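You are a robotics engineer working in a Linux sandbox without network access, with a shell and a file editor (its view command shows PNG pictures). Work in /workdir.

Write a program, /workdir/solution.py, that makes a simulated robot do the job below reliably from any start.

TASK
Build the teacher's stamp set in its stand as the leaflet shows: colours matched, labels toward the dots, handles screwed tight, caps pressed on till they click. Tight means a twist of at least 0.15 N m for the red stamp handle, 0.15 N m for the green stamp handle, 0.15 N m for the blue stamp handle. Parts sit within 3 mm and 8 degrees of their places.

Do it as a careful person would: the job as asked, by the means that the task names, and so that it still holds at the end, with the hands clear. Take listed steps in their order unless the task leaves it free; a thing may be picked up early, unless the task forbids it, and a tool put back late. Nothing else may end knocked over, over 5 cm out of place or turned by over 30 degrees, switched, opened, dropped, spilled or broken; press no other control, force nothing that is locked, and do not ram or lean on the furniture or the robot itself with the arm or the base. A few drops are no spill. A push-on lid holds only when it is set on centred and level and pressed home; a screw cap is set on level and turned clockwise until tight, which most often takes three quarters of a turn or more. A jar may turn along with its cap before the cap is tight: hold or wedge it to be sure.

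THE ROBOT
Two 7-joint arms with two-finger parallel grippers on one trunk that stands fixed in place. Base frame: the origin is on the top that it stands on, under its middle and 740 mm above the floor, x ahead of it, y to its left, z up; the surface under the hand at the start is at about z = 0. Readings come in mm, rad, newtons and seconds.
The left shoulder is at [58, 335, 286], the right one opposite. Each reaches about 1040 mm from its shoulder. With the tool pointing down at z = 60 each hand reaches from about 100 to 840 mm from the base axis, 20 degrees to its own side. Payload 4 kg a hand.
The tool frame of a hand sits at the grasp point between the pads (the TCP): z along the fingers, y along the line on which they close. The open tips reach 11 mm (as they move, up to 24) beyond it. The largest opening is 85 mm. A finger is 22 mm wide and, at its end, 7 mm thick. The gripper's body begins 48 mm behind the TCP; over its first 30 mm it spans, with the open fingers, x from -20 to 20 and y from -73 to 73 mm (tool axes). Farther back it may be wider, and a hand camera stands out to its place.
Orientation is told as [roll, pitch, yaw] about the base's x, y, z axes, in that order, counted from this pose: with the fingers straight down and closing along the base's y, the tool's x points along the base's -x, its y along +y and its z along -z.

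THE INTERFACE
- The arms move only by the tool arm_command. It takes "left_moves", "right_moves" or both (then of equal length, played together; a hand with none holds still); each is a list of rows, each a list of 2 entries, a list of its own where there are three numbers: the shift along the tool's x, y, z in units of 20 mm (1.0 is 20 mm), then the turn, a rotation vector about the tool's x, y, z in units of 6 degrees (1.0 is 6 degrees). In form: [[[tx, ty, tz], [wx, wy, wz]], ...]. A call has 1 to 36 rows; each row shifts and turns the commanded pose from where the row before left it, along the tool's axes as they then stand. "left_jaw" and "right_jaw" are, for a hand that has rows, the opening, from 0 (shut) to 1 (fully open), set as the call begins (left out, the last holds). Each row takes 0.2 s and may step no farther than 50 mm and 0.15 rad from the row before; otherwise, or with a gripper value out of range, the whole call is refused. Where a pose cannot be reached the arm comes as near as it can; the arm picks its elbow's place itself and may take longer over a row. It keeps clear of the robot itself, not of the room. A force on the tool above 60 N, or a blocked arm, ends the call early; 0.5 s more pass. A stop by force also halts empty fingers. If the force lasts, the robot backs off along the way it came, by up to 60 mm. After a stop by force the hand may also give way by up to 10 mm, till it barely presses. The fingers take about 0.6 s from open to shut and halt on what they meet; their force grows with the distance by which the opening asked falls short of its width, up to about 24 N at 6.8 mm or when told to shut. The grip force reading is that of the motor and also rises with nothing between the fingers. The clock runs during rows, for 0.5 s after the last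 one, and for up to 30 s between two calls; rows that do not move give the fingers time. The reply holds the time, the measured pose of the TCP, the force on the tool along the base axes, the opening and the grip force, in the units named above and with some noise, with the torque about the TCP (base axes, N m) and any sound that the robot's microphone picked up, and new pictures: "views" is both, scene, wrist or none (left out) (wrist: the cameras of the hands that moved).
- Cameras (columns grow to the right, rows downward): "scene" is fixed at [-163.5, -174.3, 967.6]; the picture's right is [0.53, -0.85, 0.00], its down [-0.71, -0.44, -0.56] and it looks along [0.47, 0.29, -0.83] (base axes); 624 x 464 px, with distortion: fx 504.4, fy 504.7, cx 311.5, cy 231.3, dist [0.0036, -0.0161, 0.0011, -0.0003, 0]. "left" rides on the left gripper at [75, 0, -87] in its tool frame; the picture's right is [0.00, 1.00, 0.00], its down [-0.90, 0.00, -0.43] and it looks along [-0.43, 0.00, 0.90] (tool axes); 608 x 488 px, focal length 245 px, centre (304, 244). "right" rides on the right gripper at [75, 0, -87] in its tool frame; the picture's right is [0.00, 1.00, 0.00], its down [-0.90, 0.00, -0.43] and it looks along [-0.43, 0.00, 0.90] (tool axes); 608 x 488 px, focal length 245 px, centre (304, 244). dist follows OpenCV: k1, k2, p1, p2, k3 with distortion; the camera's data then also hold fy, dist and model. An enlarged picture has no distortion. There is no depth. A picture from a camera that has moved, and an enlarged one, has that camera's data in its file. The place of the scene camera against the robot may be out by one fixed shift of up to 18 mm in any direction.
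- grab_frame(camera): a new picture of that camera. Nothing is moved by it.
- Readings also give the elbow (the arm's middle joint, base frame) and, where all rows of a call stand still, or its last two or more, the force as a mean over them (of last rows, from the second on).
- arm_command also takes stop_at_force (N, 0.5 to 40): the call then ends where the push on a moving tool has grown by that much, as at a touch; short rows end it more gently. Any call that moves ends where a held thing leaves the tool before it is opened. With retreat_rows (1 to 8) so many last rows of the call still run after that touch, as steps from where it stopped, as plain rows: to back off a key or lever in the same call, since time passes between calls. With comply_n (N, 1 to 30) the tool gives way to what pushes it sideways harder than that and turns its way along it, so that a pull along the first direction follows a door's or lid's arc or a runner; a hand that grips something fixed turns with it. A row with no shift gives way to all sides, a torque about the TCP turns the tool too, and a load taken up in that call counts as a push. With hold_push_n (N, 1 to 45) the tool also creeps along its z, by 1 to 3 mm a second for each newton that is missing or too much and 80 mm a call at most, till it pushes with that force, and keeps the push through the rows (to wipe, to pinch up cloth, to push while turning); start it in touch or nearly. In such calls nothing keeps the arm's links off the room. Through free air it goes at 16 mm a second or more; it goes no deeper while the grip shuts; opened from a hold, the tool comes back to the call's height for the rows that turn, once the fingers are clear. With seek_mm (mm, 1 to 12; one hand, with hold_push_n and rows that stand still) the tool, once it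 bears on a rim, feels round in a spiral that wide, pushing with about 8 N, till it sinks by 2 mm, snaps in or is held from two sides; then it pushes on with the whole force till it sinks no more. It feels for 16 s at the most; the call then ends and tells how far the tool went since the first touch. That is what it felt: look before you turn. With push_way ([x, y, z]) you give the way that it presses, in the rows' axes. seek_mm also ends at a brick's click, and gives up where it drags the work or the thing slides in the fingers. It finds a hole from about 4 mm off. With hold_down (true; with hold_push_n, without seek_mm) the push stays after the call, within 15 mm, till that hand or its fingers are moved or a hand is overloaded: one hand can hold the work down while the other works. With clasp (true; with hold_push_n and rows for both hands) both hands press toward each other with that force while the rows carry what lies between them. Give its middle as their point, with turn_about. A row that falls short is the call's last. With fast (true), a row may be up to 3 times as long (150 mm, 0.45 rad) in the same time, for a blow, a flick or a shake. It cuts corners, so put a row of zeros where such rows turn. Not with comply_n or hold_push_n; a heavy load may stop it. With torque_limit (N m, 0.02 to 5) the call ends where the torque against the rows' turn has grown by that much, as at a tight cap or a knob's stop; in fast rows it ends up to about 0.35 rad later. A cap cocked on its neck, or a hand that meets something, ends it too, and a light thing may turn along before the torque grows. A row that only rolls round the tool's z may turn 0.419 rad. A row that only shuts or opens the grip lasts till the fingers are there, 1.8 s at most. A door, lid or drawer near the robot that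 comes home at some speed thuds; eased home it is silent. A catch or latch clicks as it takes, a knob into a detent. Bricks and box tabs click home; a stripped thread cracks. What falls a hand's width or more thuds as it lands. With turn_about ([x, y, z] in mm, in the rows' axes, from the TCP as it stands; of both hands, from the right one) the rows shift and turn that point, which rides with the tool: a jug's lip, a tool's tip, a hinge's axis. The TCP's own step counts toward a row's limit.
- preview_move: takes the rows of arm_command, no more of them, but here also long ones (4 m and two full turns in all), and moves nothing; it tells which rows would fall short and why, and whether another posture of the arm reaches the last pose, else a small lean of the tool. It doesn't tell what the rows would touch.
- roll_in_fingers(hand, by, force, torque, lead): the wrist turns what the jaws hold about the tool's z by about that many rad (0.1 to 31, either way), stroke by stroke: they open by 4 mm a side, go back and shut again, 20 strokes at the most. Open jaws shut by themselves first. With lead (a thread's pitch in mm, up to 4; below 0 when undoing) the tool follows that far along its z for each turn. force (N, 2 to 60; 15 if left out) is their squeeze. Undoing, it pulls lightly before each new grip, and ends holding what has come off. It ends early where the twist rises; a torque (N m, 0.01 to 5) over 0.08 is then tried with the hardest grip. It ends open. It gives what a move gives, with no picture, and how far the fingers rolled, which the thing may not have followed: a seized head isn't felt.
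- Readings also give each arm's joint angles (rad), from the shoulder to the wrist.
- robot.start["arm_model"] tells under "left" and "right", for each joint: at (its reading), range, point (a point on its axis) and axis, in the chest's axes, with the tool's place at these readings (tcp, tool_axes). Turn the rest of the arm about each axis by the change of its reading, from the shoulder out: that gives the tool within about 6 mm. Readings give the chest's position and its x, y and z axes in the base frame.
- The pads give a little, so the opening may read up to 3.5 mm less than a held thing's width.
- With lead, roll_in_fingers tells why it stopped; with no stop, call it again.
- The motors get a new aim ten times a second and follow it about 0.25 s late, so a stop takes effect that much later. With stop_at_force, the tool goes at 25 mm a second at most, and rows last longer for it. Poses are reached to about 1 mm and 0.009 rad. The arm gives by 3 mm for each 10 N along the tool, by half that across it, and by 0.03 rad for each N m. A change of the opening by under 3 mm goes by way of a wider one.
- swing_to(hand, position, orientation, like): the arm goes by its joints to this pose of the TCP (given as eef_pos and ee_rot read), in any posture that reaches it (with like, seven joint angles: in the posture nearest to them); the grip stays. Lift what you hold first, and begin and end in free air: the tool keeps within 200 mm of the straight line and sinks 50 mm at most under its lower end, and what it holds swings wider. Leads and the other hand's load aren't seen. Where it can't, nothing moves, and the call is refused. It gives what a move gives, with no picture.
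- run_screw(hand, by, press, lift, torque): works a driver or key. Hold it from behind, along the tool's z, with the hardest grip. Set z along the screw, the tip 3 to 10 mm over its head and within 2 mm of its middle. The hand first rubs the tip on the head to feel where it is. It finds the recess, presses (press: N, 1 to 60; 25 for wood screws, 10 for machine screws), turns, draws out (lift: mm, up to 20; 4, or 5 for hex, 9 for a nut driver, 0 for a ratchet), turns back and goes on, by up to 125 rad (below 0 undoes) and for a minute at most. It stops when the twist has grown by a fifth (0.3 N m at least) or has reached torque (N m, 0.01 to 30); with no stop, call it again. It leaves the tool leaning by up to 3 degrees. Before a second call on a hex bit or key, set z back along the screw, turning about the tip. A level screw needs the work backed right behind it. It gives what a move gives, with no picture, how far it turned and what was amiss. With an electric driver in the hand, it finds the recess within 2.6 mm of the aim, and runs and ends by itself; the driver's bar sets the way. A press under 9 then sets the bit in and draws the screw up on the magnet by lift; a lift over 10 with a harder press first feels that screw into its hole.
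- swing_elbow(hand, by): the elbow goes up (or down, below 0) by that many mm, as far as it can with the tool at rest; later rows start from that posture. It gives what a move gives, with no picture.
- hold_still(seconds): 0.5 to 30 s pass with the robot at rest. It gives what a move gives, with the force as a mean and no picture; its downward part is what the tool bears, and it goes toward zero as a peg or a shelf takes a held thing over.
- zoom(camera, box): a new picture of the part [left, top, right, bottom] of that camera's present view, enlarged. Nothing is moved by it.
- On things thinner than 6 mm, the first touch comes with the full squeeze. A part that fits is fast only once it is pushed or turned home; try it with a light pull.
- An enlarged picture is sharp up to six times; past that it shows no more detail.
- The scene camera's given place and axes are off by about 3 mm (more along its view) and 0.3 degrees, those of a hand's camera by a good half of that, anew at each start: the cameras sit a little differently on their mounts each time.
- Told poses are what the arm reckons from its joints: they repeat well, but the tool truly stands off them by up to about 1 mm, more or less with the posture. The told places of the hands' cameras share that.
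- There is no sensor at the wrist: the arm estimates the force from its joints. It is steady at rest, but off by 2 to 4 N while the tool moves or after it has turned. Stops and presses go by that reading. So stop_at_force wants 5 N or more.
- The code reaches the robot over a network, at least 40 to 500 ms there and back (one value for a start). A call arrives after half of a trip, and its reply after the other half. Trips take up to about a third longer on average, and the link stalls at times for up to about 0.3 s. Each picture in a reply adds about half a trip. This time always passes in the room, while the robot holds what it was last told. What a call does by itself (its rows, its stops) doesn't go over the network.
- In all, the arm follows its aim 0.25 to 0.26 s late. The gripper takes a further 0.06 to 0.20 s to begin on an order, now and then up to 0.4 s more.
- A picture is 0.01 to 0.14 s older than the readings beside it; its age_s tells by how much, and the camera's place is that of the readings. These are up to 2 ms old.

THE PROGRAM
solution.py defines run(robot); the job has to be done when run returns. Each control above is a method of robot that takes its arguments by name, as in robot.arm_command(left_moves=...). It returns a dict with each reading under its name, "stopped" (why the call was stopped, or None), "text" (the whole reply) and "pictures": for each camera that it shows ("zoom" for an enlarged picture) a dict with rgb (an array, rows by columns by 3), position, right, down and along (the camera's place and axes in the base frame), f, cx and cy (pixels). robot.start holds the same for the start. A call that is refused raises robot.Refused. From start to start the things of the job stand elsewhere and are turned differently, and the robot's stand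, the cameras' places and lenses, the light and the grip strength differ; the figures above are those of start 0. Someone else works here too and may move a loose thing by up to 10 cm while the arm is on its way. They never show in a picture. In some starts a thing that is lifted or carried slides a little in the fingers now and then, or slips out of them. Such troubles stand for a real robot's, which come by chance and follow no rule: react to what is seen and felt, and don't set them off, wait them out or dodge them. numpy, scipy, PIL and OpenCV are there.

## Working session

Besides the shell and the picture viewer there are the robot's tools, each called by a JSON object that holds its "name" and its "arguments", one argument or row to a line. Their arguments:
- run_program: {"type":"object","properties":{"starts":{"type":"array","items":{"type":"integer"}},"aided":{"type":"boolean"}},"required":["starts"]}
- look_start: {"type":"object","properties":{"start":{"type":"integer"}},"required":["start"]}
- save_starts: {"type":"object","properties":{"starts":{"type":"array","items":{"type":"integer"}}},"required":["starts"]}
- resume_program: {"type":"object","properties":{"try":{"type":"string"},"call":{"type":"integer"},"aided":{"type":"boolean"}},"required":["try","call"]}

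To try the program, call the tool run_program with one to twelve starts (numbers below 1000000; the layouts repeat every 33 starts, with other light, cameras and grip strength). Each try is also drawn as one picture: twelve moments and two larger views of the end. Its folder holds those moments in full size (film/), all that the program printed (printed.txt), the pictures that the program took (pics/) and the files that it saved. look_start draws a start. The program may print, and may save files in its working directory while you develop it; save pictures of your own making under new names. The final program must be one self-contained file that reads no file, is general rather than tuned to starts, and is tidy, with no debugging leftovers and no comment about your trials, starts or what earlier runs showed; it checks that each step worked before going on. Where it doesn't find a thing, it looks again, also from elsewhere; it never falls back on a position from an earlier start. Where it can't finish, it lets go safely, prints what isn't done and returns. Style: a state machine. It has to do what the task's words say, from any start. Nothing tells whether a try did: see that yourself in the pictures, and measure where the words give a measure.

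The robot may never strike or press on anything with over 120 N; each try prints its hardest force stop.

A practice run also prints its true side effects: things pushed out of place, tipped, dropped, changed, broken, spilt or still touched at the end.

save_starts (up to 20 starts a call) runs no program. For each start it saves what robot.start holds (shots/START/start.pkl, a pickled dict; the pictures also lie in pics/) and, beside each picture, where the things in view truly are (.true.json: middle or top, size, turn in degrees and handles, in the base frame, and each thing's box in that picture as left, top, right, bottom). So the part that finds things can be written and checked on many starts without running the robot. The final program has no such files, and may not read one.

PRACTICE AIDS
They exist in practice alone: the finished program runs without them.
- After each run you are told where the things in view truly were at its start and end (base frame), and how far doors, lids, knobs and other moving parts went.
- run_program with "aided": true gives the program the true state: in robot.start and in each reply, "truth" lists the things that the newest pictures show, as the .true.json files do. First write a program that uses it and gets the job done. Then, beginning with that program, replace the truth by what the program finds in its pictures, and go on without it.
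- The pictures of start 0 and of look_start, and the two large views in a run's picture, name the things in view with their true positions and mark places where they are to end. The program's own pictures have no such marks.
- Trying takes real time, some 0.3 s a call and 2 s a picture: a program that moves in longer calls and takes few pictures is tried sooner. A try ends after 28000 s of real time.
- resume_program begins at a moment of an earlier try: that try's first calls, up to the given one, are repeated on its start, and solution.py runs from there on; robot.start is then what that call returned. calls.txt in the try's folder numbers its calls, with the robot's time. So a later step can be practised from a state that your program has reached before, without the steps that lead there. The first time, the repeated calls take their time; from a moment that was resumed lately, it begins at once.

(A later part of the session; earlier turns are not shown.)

```bash
cd /workdir && cat src/55_parts.py src/60_world.py
```

```text
# --------------------------------------------------------------------------------------------- finding the parts

def rings(*profile):
    """Points of a round solid, from pairs of height and radius."""
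    angles = np.linspace(0, 2 * np.pi, 32, endpoint=False)
    return np.array([(radius * np.cos(a), radius * np.sin(a), z) for z, radius in profile for a in angles])


def block(half_x, half_y, bottom, top):
    return corners((-half_x, -half_y, bottom), (half_x, half_y, top))


@dataclass(eq=False)
class Kind:
    """A kind of part. Its frame lies in the middle of its foot, with z up and x along its longer side."""
    name: str
    solids: list    # convex pieces
    painted: list   # those that show its colour
    round: bool
    area: float     # of its colour, seen from above
    waist: float    # height at which it is gripped
    bite: float     # how far the finger tips reach below the waist
    seat: float     # height of its foot when it is in its place
    rest: float     # the same before it is screwed or pressed home
    entry: float    # the same where it first meets what it goes into or onto
    turns: int      # in how many turns it fits its place

    @cached_property
    def points(self):
        return np.vstack(self.solids)

    @cached_property
    def middle(self):
        return np.vstack(self.painted).mean(axis=0)


HANDLE_SOLIDS = [rings((0, 11), (14, 8), (22, 8)), rings((22, 8), (30, 14.5), (44, 14.5), (46, 13)), rings((46, 8), (52, 8))]
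DIE = Kind("die", [block(22, 15, 0, 17), rings((17, 3), (41, 3))], [block(22, 15, 3, 17)], False, 1400, 13, 3, 22, 22, 30, 2)
MOUNT = Kind("mount", [block(26, 19, 0, 19)], [block(26, 19, 0, 19)], False, 2100, 12, 6, 34, 34, 63, 1)
HANDLE = Kind("handle", HANDLE_SOLIDS, HANDLE_SOLIDS, True, 900, 37, 9, 53, 56, 63, 16)
CAP = Kind("cap", [rings((0, 13), (12, 13))], [rings((0, 13), (12, 13))], True, 280, 7, 4, 99, 100, 105, 16)
PAD = Kind("ink pad", [block(24, 24, 0, 22)], [rings((22, 18))], False, 900, 15, 4, 22, 22, 30, 4)
WAYS = np.array([(np.cos(a), np.sin(a)) for a in np.linspace(0, 2 * np.pi, 32, endpoint=False)])


@dataclass(frozen=True)
class Part:
    colour: str
    kind: Kind

    def __str__(self):
        return self.kind.name if self.kind is PAD else f"{self.colour} {self.kind.name}"

    @property
    def painted(self):
        """The rubber of a die is red too."""
        return DIE.solids[:1] if self.kind is DIE and self.colour == "red" else self.kind.painted

    def place(self, stand, height=None):
        return stand @ pose([*POCKETS[self.colour][0], self.kind.seat if height is None else height])


class Outline:
    """How far a patch of a picture reaches in each way; ways in which it is cut off don't count."""

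    def __init__(self, view, patch, cut):
        self.view = view
        contours = cv2.findContours(patch.astype(np.uint8), cv2.RETR_EXTERNAL, cv2.CHAIN_APPROX_SIMPLE)[0]
        border = np.vstack(contours)[:, 0] if contours else np.zeros((1, 2))
        tips = border[(border @ WAYS.T).argmax(axis=0)]
        self.reach = (tips * WAYS).sum(axis=1) + 0.4
        self.free = ~view.lookup(cut, tips + 2.0 * WAYS, True) & bool(contours)
        self.middle = (border.min(axis=0) + border.max(axis=0)) / 2
        self.back = inverse(view.pose)

    def misses(self, points):
        """By how many mm the patch reaches beyond the points."""
        local = apply(self.back, points)
        beyond = self.reach - (self.view.pixels(local) @ WAYS.T).max(axis=0)
        return beyond[self.free] * local[:, 2].mean() / self.view.f


def patches(mask, least, join):
    """The connected patches of a mask that have at least so many pixels; gaps up to a width are bridged."""
    count, labels = cv2.connectedComponents(cv2.dilate(mask.astype(np.uint8), np.ones((int(join) + 1,) * 2)))
    labels *= mask
    sizes = np.bincount(labels.ravel(), minlength=count)
    return [labels == label for label in range(1, count) if sizes[label] >= least]


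def meeting_point(outlines):
    """The point nearest to the rays through the outlines' middles, and how far the farthest ray passes from it."""
    eyes = [outline.view.pose[:3, 3] for outline in outlines]
    rays = [unit(outline.view.rays(outline.middle)) for outline in outlines]
    across = [np.eye(3) - np.outer(ray, ray) for ray in rays]
    point = np.linalg.lstsq(sum(across), sum(A @ eye for A, eye in zip(across, eyes)), rcond=None)[0]
    return point, max(np.linalg.norm(A @ (point - eye)) for A, eye in zip(across, eyes))


def matched_patches(views, colour):
    """Patches of one colour that show the same low thing in all pictures, each as its point and its outlines."""
    found = []
    for view in views:
        per_mm = view.f / view.pose[2, 3]
        found.append([Outline(view, patch, view.fingers)
                      for patch in patches(view.masks[colour] & ~view.fingers, 25 * per_mm ** 2, 3 * per_mm)])
    matches = []
    for first in found[0] if all(found) else []:
        def doubt(other):
            point, miss = meeting_point([first, other])
            return miss + 0.15 * max(0.0, abs(point[2] - 25.0) - 25.0)
        outlines = [first] + [min(others, key=doubt) for others in found[1:]]
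        point, miss = meeting_point(outlines)
        if miss < 8.0 and -20.0 < point[2] < 125.0:
            matches.append((point, outlines))
    return matches


def fit_outlines(pairs, T, middle, spread, scale, axes=np.eye(3)):
    """Moves a pose along and about some axes till points match outlines. Gives the pose and the misses left."""
    centred = T @ pose(middle)

    def moved(x):
        return pose(centred[:3, 3] + axes @ x[:3], turn(axes @ x[3:]) @ centred[:3, :3]) @ pose(-middle)

    def residuals(x):
        now = moved(x)
        return np.concatenate([outline.misses(apply(now, points)) for outline, points in pairs])

    x = solve(residuals, spread, scale)
    return moved(x), residuals(x)


def resting_turns(kind):
    """Orientations from which a fit reaches every way in which a part can lie."""
    def fan(pitch, roll, count, span):
        return [yawed(span * k / count) @ turn([roll, pitch, 0.0]) for k in range(count)]

    if kind is PAD:
        return fan(0, 0, 3, np.pi / 2)
    if kind is HANDLE:
        return fan(0, 0, 1, 0) + fan(1.4, 0, 6, 2 * np.pi)
    if kind is CAP:
        return fan(0, 0, 1, 0) + fan(0.6, 0, 4, 2 * np.pi)
    return fan(0, 0, 4, np.pi) + fan(np.pi / 2, 0, 2, np.pi) + fan(0, np.pi / 2, 3, np.pi)


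def clipped_outline(view, mask, solids, margin, cut=False):
    """The outline of what a mask shows near some solids."""
    pixels = margin * view.f / apply(inverse(view.pose), solids[0])[:, 2].mean()
    near = view.drawn(solids, max(pixels, 3.0))
    return Outline(view, mask & near, ~near | cut)


def dark_body(view, label):
    """The outline of the ink pad's black box around its label."""
    return clipped_outline(view, view.masks["dark"], [apply(label, rings((0, 35), (22, 35)))], 3.0, view.fingers)


def misfit(misses):
    return np.mean(np.minimum(misses ** 2, 9.0)) ** 0.5 if len(misses) >= 12 else np.inf


def identify(point, outlines, colour):
    """The part and pose that explain some outlines best, and the misfit."""
    results = []
    for kind in [PAD] if colour == "purple" else [DIE, MOUNT, HANDLE, CAP]:
        part = Part(colour, kind)
        pairs = [(outline, np.vstack(part.painted)) for outline in outlines]
        if kind is PAD:
            pairs += [(dark_body(outline.view, pose(point - kind.middle)), kind.points) for outline in outlines]
        for rotation in resting_turns(kind):
            T, _ = fit_outlines(pairs, pose(point, rotation) @ pose(-kind.middle), kind.middle, [8] * 3 + [0.2] * 3, 2.0)
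            T, misses = fit_outlines(pairs, T, kind.middle, [5] * 3 + [0.2] * 3, 0.4)
            sunk = max(0.0, -3.0 - apply(T, kind.points)[:, 2].min())
            results.append((misfit(misses) + 0.1 * sunk, part, T))
    doubt, part, T = min(results, key=lambda result: result[0])
    return part, T, doubt


def settled(kind, T):
    """A fitted pose, made level if it nearly is."""
    if tilt_of(T) > (0.17 if kind.round else 0.07):
        return T
    level = yawed(yaw_of(T))
    return pose(apply(T, kind.middle) - level @ kind.middle, level)


def follow(view, part, T, spread, margins):
    """Fits a part between the fingers or below them, free by a spread in the tool's axes. Gives the pose and the misfit."""
    for margin in margins:
        outline = clipped_outline(view, view.masks[part.colour], [apply(T, solid) for solid in part.painted], margin)
        if outline.free.sum() < 14:
            return T, np.inf
        T, misses = fit_outlines([(outline, np.vstack(part.painted))], T, part.kind.middle, spread, 0.08 * margin,
                                 view.tool[:3, :3])
    return T, misfit(misses)


def label_side(view, part, T):
    """Which long side of a mount bears the white label: -1 or 1 along its y, or 0 if the picture doesn't tell."""
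    eye = apply(inverse(T), view.pose[:3, 3])
    side = np.sign(eye[1])
    if unit(eye - [0.0, 19.0 * side, 9.5])[1] * side < 0.2:
        return 0
    pixels = view.project(apply(T, lattice((-14.0, 19.0 * side, 6.0), (14.0, 19.0 * side, 13.0), 0.7)))
    ends = view.project(apply(T, [(x, 19.0 * side, z) for x in (-24.0, 24.0) for z in (6.0, 9.5, 13.0)]))
    if view.lookup(view.masks[part.colour], ends, False).mean() < 0.45:
        return 0
    painted = view.lookup(view.masks[part.colour], pixels, False).mean()
    return side if painted < 0.45 else -side if painted > 0.85 else 0


# ---------------------------------------------------------------------------------------- what is on the table

HIGHEST = 290.0
TALL = 65.0
MAP_CELL = 8.0
MAP = np.stack(np.broadcast_arrays(np.arange(-200.0, 1150.0, MAP_CELL)[:, None], np.arange(-900.0, 950.0, MAP_CELL), 0.0),
               axis=-1)


def balls(points, radius):
    """Obstacles are rows of x, y, z and a radius."""
    return np.column_stack([points, np.full(len(points), radius)])


def rod(start, end, radius):
    count = 2 + int(np.linalg.norm(np.subtract(end, start)) / (0.5 * radius))
    return balls(np.linspace(start, end, count), radius)


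def thinned(points, cell, least):
    """The mean of the points in each cube that holds at least so many."""
    _, index, counts = np.unique(np.floor(points / cell), axis=0, return_inverse=True, return_counts=True)
    sums = np.column_stack([np.bincount(index.ravel(), points[:, axis], len(counts)) for axis in range(3)])
    return (sums / counts[:, None])[counts >= least]


MAST = np.vstack([rod((0, 0, 0), (0, 0, 50), 50.0), rod((0, 0, 100), (-130, 0, 600), 30.0),
                  balls(lattice((-110, -18, 100), (58, 18, 100), 12.0), 12.0)])


class Leaflet:
    """The steep sheet among the tall points, filled up to a whole tent."""

    def __init__(self, points):
        self.frame, self.balls = None, np.zeros((0, 4))
        if len(points) < 200:
            return
        chance, on = np.random.default_rng(0), np.zeros(len(points), bool)
        for a, b, c in chance.choice(points, (400, 3)):
            normal = unit(np.cross(b - a, c - a))
            near = np.abs((points - a) @ normal) < 4.0
            if 0.15 < abs(normal[2]) < 0.7 and near.sum() > on.sum():
                on = near
        if on.sum() < 150:
            return
        middle = points[on].mean(axis=0)
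        normal = np.linalg.svd(points[on] - middle, full_matrices=False)[2][2]
        normal *= np.sign(normal[2])
        back = -unit(normal * [1, 1, 0])
        self.slope = normal[2] / np.hypot(*normal[:2])
        self.frame = pose(middle - middle[2] * (UP + self.slope * back), np.column_stack([np.cross(back, UP), back, UP]))
        along = np.sort(apply(inverse(self.frame), points[on])[:, 0])
        along = max(np.split(along, 1 + np.flatnonzero(np.diff(along) > 30.0)), key=len)
        self.ends = along[2] - 5.0, along[-3] + 5.0
        sheet = lattice((self.ends[0], 0, 0), (self.ends[1], 0, 270), 12.0)
        sheet[:, 1] = self.slope * sheet[:, 2]
        rear = lattice((self.ends[0], 270 * self.slope, 0), (self.ends[1], 200, 270), 25.0)
        self.balls = balls(apply(self.frame, np.vstack([sheet, rear])), 3.0)

    def covers(self, point):
        if self.frame is None:
            return False
        along, back, height = apply(inverse(self.frame), point)
        return self.ends[0] < along < self.ends[1] and (self.slope - 0.25) * height - 4.0 < back < 200.0


@dataclass(eq=False)
class Hint:
    """A low patch of colour that may be a part."""
    colour: str
    point: np.ndarray
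    areas: list = field(default_factory=list)
    kind: Kind = None
    visits: int = 0


class World:
    """The table, the obstacles, the stand with what is in it, and hints to the loose parts."""

    def __init__(self):
        self.stand = None
        self.placed = []
        self.edges = np.zeros((0, 3))
        self.leaflet = Leaflet(self.edges)
        self.seen = np.zeros(MAP.shape[:2], bool)
        self.table = np.zeros(MAP.shape[:2], bool)
        self.inland = np.zeros(MAP.shape[:2])
        self.hints = []

    def add_station(self, views):
        """Takes in three whole pictures from one station."""
        for view in views:
            self.seen |= ~view.lookup(view.fingers, view.project(MAP), True)
            self.table |= view.lookup(view.masks["table"] & ~view.fingers, view.project(MAP), False)
        self.measure_table()
        pixels, points = edge_points(views, HIGHEST)
        self.edges = np.vstack([self.edges, thinned(points[points[:, 2] > 4.0], 6.0, 3)])
        self.leaflet = Leaflet(self.edges[self.edges[:, 2] > 40.0])
        self.add_hints(views[0], pixels, points[:, 2])

    def measure_table(self):
        """Works out how far each spot lies inside the table's rim."""
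        pieces = patches(ndimage.binary_opening(self.table, iterations=2), 1, 2)
        top = np.zeros(self.table.shape, np.uint8)
        if pieces:
            cv2.fillConvexPoly(top, cv2.convexHull(np.argwhere(max(pieces, key=np.sum))[:, ::-1].astype(np.int32)), 1)
        self.inland = MAP_CELL * (ndimage.distance_transform_edt(top) - ndimage.distance_transform_edt(1 - top))

    def inside_rim(self, point):
        cell = np.clip(np.round((point[:2] - MAP[0, 0, :2]) / MAP_CELL).astype(int), 0, np.array(MAP.shape[:2]) - 1)
        return self.inland[tuple(cell)]

    def is_table(self, point, radius):
        """Whether most of a disc was seen to be table."""
        disc = np.linalg.norm(MAP[..., :2] - point[:2], axis=-1) < radius
        return self.table[disc].sum() > max(0.6 * self.seen[disc].sum(), 0.2 * disc.sum())

    def add_hints(self, view, pixels=np.zeros((0, 2), int), heights=np.zeros(0)):
        """Notes the coloured patches of a picture; the heights of some pixels may be known."""
        for colour in POCKETS:
            for patch in patches(view.masks["faint " + colour] & ~view.fingers, 6, 4):
                known = heights[cv2.dilate(patch.astype(np.uint8), np.ones((5, 5)))[pixels[:, 1], pixels[:, 0]] > 0]
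                height = np.median(known) if len(known) > 5 else 12.0
                pixel = np.argwhere(patch).mean(axis=0)[::-1]
                point, ray = view.on_level(pixel, height), view.rays(pixel)
                area = patch.sum() * (np.linalg.norm(point - view.pose[:3, 3]) / view.f) ** 2 / np.linalg.norm(ray) ** 3
                if -12.0 < height < 115.0 and 20.0 < area < 6000.0:
                    self.hint_at(colour, point).areas.append(area)

    def hint_at(self, colour, point):
        for hint in self.hints:
            if hint.colour == colour and np.linalg.norm((hint.point - point)[:2]) < 22.0:
                return hint
        self.hints.append(Hint(colour, point))
        return self.hints[-1]

    def may_be_loose(self, colour, point):
        """False for a patch that is a drawing on the leaflet, a dot, a part in its place, or off the table."""
        spots = [(*DOTS[colour], STAND_TOP)] if colour in DOTS else []
        spots += [(*POCKETS[colour][0], part.kind.seat + part.kind.middle[2]) for part in self.placed if part.colour == colour]
        local = apply(inverse(self.stand), point)
        return (all(np.linalg.norm(local - spot) > 12.0 for spot in spots)
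                and not self.leaflet.covers(point) and self.inside_rim(point) > -30.0)

    def best_hint(self, part):
        """The hint at which a part is likeliest to be, or None."""
        def doubt(hint):
            if hint.kind:
                return 1.2 * hint.visits + (-1.0 if hint.kind is part.kind else 4.0)
            size = abs(np.log(max(hint.areas) / part.kind.area)) if hint.areas else 0.8
            return 1.2 * hint.visits + size + 0.8 / max(len(hint.areas), 1)

        hints = [hint for hint in self.hints if hint.colour == part.colour and doubt(hint) < 3.9
                 and (hint.kind or self.may_be_loose(hint.colour, hint.point))]
        return min(hints, key=doubt, default=None)

    def on_stand(self, points, margin):
        return (np.abs(apply(inverse(self.stand), points)[..., :2]) < STAND_HALF + margin).all(axis=-1)

    def placed_solids(self):
        return [apply(part.place(self.stand), solid) for part in self.placed for solid in part.kind.solids]

    def obstacles(self):
        """Everything fixed or tall, and the stand with the parts in it."""
        found = [MAST, self.leaflet.balls]
        tall = self.edges[self.edges[:, 2] > TALL]
        if self.stand is not None:
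            tall = tall[~self.on_stand(tall, 5.0) | (tall[:, 2] > 130.0)]
            found.append(balls(apply(self.stand, lattice((*-STAND_HALF, STAND_TOP), (*STAND_HALF, STAND_TOP), 8.0)), 0.0))
            for part in self.placed:
                for solid in part.kind.solids:
                    skin = solid if len(solid) > 8 else lattice(solid.min(axis=0), solid.max(axis=0), 9.0)
                    found.append(balls(apply(part.place(self.stand), skin), 0.5))
        return np.vstack(found + [balls(tall, 3.0)])
```

```bash
cd /workdir && cat src/70_plan.py
```

```text
# ---------------------------------------------------------------------------------------------------- planning

CRUISE = 72.0
BACK_OFF = 45.0
MOST_LEAN = np.radians(56.0)
BOWS = [(0, 0, 0), (0, 0, 70), (0, 0, 150), (-110, 0, 0), (0, 110, 0), (0, -110, 0), (110, 0, 0), (0, 0, 250),
        (-110, 0, 150), (0, 110, 150), (0, -110, 150), (110, 0, 150), (0, -200, 80), (0, 200, 80), (0, 0, 330)]


def cheapest(options, extra_cost):
    """Yields options, given with their costs, from the cheapest on; the extra cost is worked out only where needed."""
    heap = [(cost, n, False, option) for n, (cost, option) in enumerate(options)]
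    heapq.heapify(heap)
    while heap:
        cost, n, complete, option = heapq.heappop(heap)
        if complete:
            yield option
        elif np.isfinite(more := extra_cost(option)):
            heapq.heappush(heap, (cost + more, n, True, option))


def hand_boxes(opening, load=None, slack=0.0, backward=0.0):
    """The room that a hand needs, also while it opens by some slack and backs off; load is points in the tool frame."""
    boxes = np.array(finger_boxes(opening + slack) + BODY_BOXES, float)
    boxes[:, 1, 2] += np.where(boxes[:, 1, 2] > -30.0, tip_reach(opening) - tip_reach(opening + slack), 0.0)
    boxes[boxes[:, 1, 2] < 0.0] += [[-4.0], [4.0]]
    boxes[:, 0, 2] -= backward
    return boxes if load is None else np.vstack([boxes, [[load.min(axis=0), load.max(axis=0)]]])


def lowest(T, boxes):
    return T[2, 3] + np.minimum(boxes[:, 0] * T[2, :3], boxes[:, 1] * T[2, :3]).sum(axis=1).min()


def gap_to_line(obstacles, start, end):
    offsets, line = obstacles[:, :3] - start, end - start
    share = np.clip(offsets @ line / (line @ line), 0.0, 1.0)
    return (np.linalg.norm(offsets - share[:, None] * line, axis=1) - obstacles[:, 3]).min()


def room(arm, T, boxes, obstacles):
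    """The least gap between obstacles and a hand with its wrist and forearm."""
    local = apply(inverse(T), obstacles[:, :3])
    reach = obstacles[:, 3:] + 30.0
    near = ((local > boxes[:, 0].min(axis=0) - reach) & (local < boxes[:, 1].max(axis=0) + reach)).all(axis=1)
    out = np.maximum(boxes[:, 0] - local[near, None], local[near, None] - boxes[:, 1])
    gaps = np.linalg.norm(np.maximum(out, 0.0), axis=2) + np.minimum(out.max(axis=2), 0.0) - obstacles[near, 3:]
    wrist, high = arm.wrist_of(T), obstacles[obstacles[:, 2] > 50.0]
    links = min(gap_to_line(high, T[:3, 3] - 170.0 * T[:3, 2], wrist), gap_to_line(high, wrist, arm.elbow_of(T)))
    return min(gaps.min(initial=30.0), links - LINK_RADIUS - 4.0)


def crowding(free, least, ample):
    """The cost of a gap."""
    return np.inf if free < least else 1.5 * max(0.0, ample - free) / ample


def backed(T, by):
    return T @ pose([0.0, 0.0, -by])


@dataclass(eq=False)
class Grasp:
    arm: Arm
    frame: np.ndarray  # the tool's pose in the part's frame
    width: float
    slack: float
    pitch: float


class Planner:
    """Chooses ways, viewpoints, grasps and places that the arms reach and that keep clear of everything."""

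    def __init__(self, world, arms):
        self.world, self.arms = world, arms
        self.rests = {}
        self.chance = np.random.default_rng(1)

    def other(self, arm):
        return self.arms[1 - self.arms.index(arm)]

    def surroundings(self, arm, as_it_stands=False):
        """The obstacles for an arm, with the other arm at rest or as it stands."""
        other = self.other(arm)
        T = other.pose if as_it_stands else self.rests[other]
        wrist, elbow = other.wrist_of(T), other.elbow_of(T)
        limbs = [rod(other.shoulder, elbow, 60.0), rod(elbow, wrist, 60.0), rod(wrist, T[:3, 3], 60.0),
                 balls(apply(T, [(75, 0, -110), (0, 45, -50), (0, -45, -50)]), 50.0)]
        columns = [rod(each.shoulder * [1, 1, 0], each.shoulder + 10.0 * UP, LINK_RADIUS) for each in self.arms]
        return np.vstack([self.world.obstacles()] + limbs + columns)

    def over_table(self, arm, T):
        """Whether the table goes on beyond a station, so that no wall is near."""
        outward = (T[1, 3] - arm.shoulder[1]) * arm.inward < 0.0
        return self.world.is_table(T[:3, 3] + ([0.0, -140.0 * arm.inward, 0.0] if outward else [140.0, 0.0, 0.0]), 90.0)

    def overhang(self, arm, T):
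        """The cost of reaching out over the table's rim, where a wall may be."""
        inside = self.world.inside_rim
        return max(0.0, 60.0 - inside(arm.wrist_of(T)), 20.0 - inside(apply(T, arm.camera.mount[:3, 3]))) / 30.0

    def choose_rests(self):
        for arm in self.arms:
            stations = [arm.station(np.radians(bearing), 340.0, 400.0, -np.pi / 2) for bearing in (-45, -25, -5, 10)]
            self.rests[arm] = next((T for T in stations if self.over_table(arm, T)), stations[-1])

    def lifted(self, T, boxes):
        """A pose raised above all loose things, and near the stand above the parts in it."""
        world, floor = self.world, CRUISE
        if world.placed and world.on_stand(T[:3, 3], 130.0):
            floor = max(part.kind.seat + part.kind.points[:, 2].max() for part in world.placed) + 12.0
        return shifted(T, UP * max(0.0, max(floor, CRUISE) - lowest(T, boxes)))

    def route(self, arm, goal, load=None, onward=()):
        """A clear way to a goal from which the arm can go on through some poses, or None."""
        boxes = hand_boxes(FULL_OPENING if load is None else arm.opening, load)
        obstacles = self.surroundings(arm, as_it_stands=True)
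        start = self.lifted(arm.aim, boxes)
        least = min([14.0] + [room(arm, T, boxes, obstacles) - 3.0 for T in (start, goal)])
        previews = 0
        for bow in BOWS:
            path = [start] + [self.lifted(T, boxes) for T in arm.sweep(start, goal, np.array(bow, float))[:-1]] + [goal]
            if all(room(arm, T, boxes, obstacles) >= least for T in path):
                if arm.in_reach(path + list(onward)):
                    return path
                previews += 1
                if previews == 3:
                    break
        return None

    def viewpoints(self, point, arms, slant, whim, wish=lambda arm, T: 0.0):
        """Arms and poses that show a point, at a slant (a tangent) from the tool's axis toward the fingers."""
        boxes, obstacles = hand_boxes(FULL_OPENING), {arm: self.surroundings(arm) for arm in arms}
        leans = [np.zeros(3)] + [size * np.array([np.cos(a), np.sin(a), 0.0])
                                 for size in (0.3, 0.6, 0.85) for a in np.arange(8) * np.pi / 4]
        options = []
        for arm, distance, lean, twist in itertools.product(arms, (230.0, 310.0, 410.0), leans, np.linspace(-2.1, 2.1, 9)):
            cost = distance / 130.0 + 2.5 * np.linalg.norm(lean) + 0.1 * abs(twist) + self.chance.uniform(0.0, whim)
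            options.append((cost + 0.15 * abs(twist - arm.present_twist()), (arm, distance, lean, twist)))

        def placed(arm, distance, lean, twist):
            T = arm.joined(point + (distance - 87.0) * turn(lean) @ UP, lean, twist)
            offset = arm.camera.mount[:3, 3] + distance * np.array([-slant, 0.0, 1.0])
            return pose(point - T[:3, :3] @ offset, T[:3, :3])

        def extra_cost(option):
            arm, T = option[0], placed(*option)
            cost = wish(arm, T) + self.overhang(arm, T) + sum(arm.strain(corner) for corner in triangle(T)) / 3
            if not np.isfinite(cost) or self.lifted(T, boxes)[2, 3] > T[2, 3]:
                return np.inf
            eye = apply(T, arm.camera.mount[:3, 3])
            sight = gap_to_line(obstacles[arm], eye, point + 70.0 * unit(eye - point))
            free = min(room(arm, corner, boxes, obstacles[arm]) for corner in triangle(T))
            return cost + crowding(free, 10.0, 25.0) + crowding(sight, 15.0, 45.0)

        return ((option[0], placed(*option)) for option in cheapest(options, extra_cost))

    def fitting(self, arm, part, frame, width, obstacles):
        """The cost and the pose in which an arm best sets a part into its place; frame is the tool in the part."""
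        kind, results = part.kind, []
        boxes = hand_boxes(width, slack=8.0)
        for k in range(kind.turns):
            goal = part.place(self.world.stand) @ pose(rotation=yawed(2 * np.pi * k / kind.turns))
            T = goal @ frame
            cost = arm.strain(T) + arm.strain(shifted(T, 100.0 * UP)) + 0.1 * abs(arm.split(T)[1])
            results.append((cost, (cost, goal)))

        def extra_cost(option):
            return crowding(room(arm, option[1] @ frame, boxes, obstacles), 0.0, 8.0)

        for cost, goal in cheapest([result for result in results if np.isfinite(result[0])], extra_cost):
            return cost + extra_cost((cost, goal)), goal
        return np.inf, None

    def fitting_obstacles(self, arm):
        """Those that matter when setting a part in: the stand's top is cleared by the depth of the grip."""
        obstacles = self.surroundings(arm)
        return obstacles[obstacles[:, 2] > STAND_TOP + 10.0]

    def grasps(self, part, P, clutter, active, least, whim):
        """Grasps of a part at a pose, the best first: those that set it in at once come before the others."""
        kind = part.kind
        obstacles = {arm: np.vstack([self.surroundings(arm), balls(clutter, 0.0)]) for arm in self.arms}
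        at_stand = {arm: self.fitting_obstacles(arm) for arm in self.arms}
        ground = max(0.0, apply(P, kind.points)[:, 2].min()) if tilt_of(P) < 0.1 else 0.0
        level = np.arctan2(P[2, 1], P[2, 0])
        azimuths = level + np.arange(24) * np.pi / 12 if kind.round else np.arange(4) * np.pi / 2
        options, fittings = [], {}
        for azimuth, pitch in itertools.product(azimuths, np.radians(np.arange(-135, 136, 15))):
            frame = pose(kind.waist * UP, yawed(azimuth) @ turn([0.0, pitch, 0.0]) @ TOOL_DOWN)
            rotation = (P @ frame)[:3, :3]
            lean = np.arccos(np.clip(-rotation[2, 2], -1.0, 1.0))
            if lean < MOST_LEAN and abs(rotation[2, 1]) < 0.6:
                width = np.ptp(kind.points @ frame[:3, 1])
                cost = 1.5 * lean + 2.0 * abs(rotation[2, 1]) + 3.0 * (abs(pitch) > 0.01) + 4.0 * (abs(pitch) > MOST_LEAN)
                for arm, shy, slack in itertools.product(self.arms, (0.0, 2.0, 4.0), (14.0, 7.0)):
                    grasp = Grasp(arm, backed(frame, tip_reach(width) - kind.bite + shy), width, slack, pitch)
                    extra = 0.25 * shy + 0.4 * (slack < 10.0) + 0.3 * (arm is not active) + self.chance.uniform(0.0, whim)
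                    options.append((cost + extra, (grasp, azimuth)))

        def extra_cost(option):
            grasp, azimuth = option
            arm, T = grasp.arm, P @ grasp.frame
            boxes = hand_boxes(grasp.width, slack=grasp.slack)
            low = backed(T, BACK_OFF)
            high = self.lifted(low, boxes)
            cost = arm.strain(T) + arm.strain(high) + self.overhang(arm, T)
            if not np.isfinite(cost) or lowest(T, boxes) < ground + 1.5:
                return np.inf
            free = min(room(arm, T, hand_boxes(grasp.width, slack=grasp.slack, backward=BACK_OFF), obstacles[arm]),
                       room(arm, high, boxes, obstacles[arm]))
            cost += crowding(free, least, 7.0)
            if np.isfinite(cost) and abs(grasp.pitch) < 0.01:
                if (arm, azimuth) not in fittings:
                    fittings[arm, azimuth] = self.fitting(arm, part, grasp.frame, grasp.width, at_stand[arm])[0]
                cost += min(fittings[arm, azimuth], 4.0)
            return cost

        return (grasp for grasp, _ in cheapest(options, extra_cost))

    def spots(self, arm, part, grip):
        """Poses on the bare table for a held part, upright if that can be done, from which it can go to its place."""
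        world, kind = self.world, part.kind
        free = world.table & ~world.on_stand(MAP, 10.0)
        for hint in world.hints:
            free &= np.linalg.norm(MAP[..., :2] - hint.point[:2], axis=-1) > 30.0
        radii = ndimage.distance_transform_edt(ndimage.binary_closing(free))[::3, ::3] * MAP_CELL
        place = part.place(world.stand)[:3, 3]
        takers = [each for each in self.arms if np.isfinite(each.strain(each.joined(place + 40.0 * UP, np.zeros(3), 0.0)))]
        tool_up = -grip[2, :3]
        ups = [(0.0, UP)] + ([(4.0, unit(tool_up * [1, 1, 0]))] if tool_up[2] < 0.6 else [])
        options = []
        for spot, radius in zip(MAP[::3, ::3][radii > 35.0], radii[radii > 35.0]):
            cost = (max(0.0, 85.0 - radius) / 25.0 + np.linalg.norm(spot - place) / 300.0
                    + np.linalg.norm(spot - arm.pose[:3, 3]) / 500.0)
            options += [(cost + extra, (spot, up, yaw)) for extra, up in ups if up @ tool_up > np.cos(MOST_LEAN + 0.1)
                        for yaw in np.arange(12) * np.pi / 6]
        boxes, obstacles = hand_boxes(arm.opening, slack=12.0, backward=BACK_OFF), self.surroundings(arm)
        obstacles = np.vstack([obstacles, balls(world.edges[world.edges[:, 2] > 10.0], 2.0)])
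        next_costs = {}

        def placed(spot, up, yaw):
            rotation = yawed(yaw) @ turn(swing(up, UP))
            return pose(spot - (rotation @ kind.middle) * [1, 1, 0] - UP * (kind.points @ rotation[2]).min(), rotation)

        def next_cost(spot):
            costs = [np.inf]
            for taker in takers:
                T = taker.joined(spot + 30.0 * UP, np.zeros(3), 0.0)
                costs.append(2.0 * taker.strain(T))
            return min(costs) + crowding(gap_to_line(obstacles[obstacles[:, 2] > TALL], spot, spot + 300.0 * UP), 60.0, 110.0)

        def extra_cost(option):
            key = tuple(option[0])
            if key not in next_costs:
                next_costs[key] = next_cost(option[0])
            if not np.isfinite(next_costs[key]):
                return np.inf
            T = placed(*option) @ inverse(grip)
            cost = next_costs[key] + arm.strain(T) + arm.strain(shifted(T, 90.0 * UP)) + 0.2 * gap(T, arm.pose)[1]
            if not np.isfinite(cost) or lowest(T, boxes[6:]) < 8.0:
                return np.inf
            return cost + crowding(room(arm, T, boxes, obstacles), 4.0, 15.0)

        return (placed(*option) for option in cheapest(options, extra_cost))


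def triangle(T):
    """Three poses around one, for stereo."""
    return [T @ pose(offset) for offset in ((-36.0, 0.0, 0.0), (22.0, -34.0, 0.0), (22.0, 34.0, 0.0))]
```

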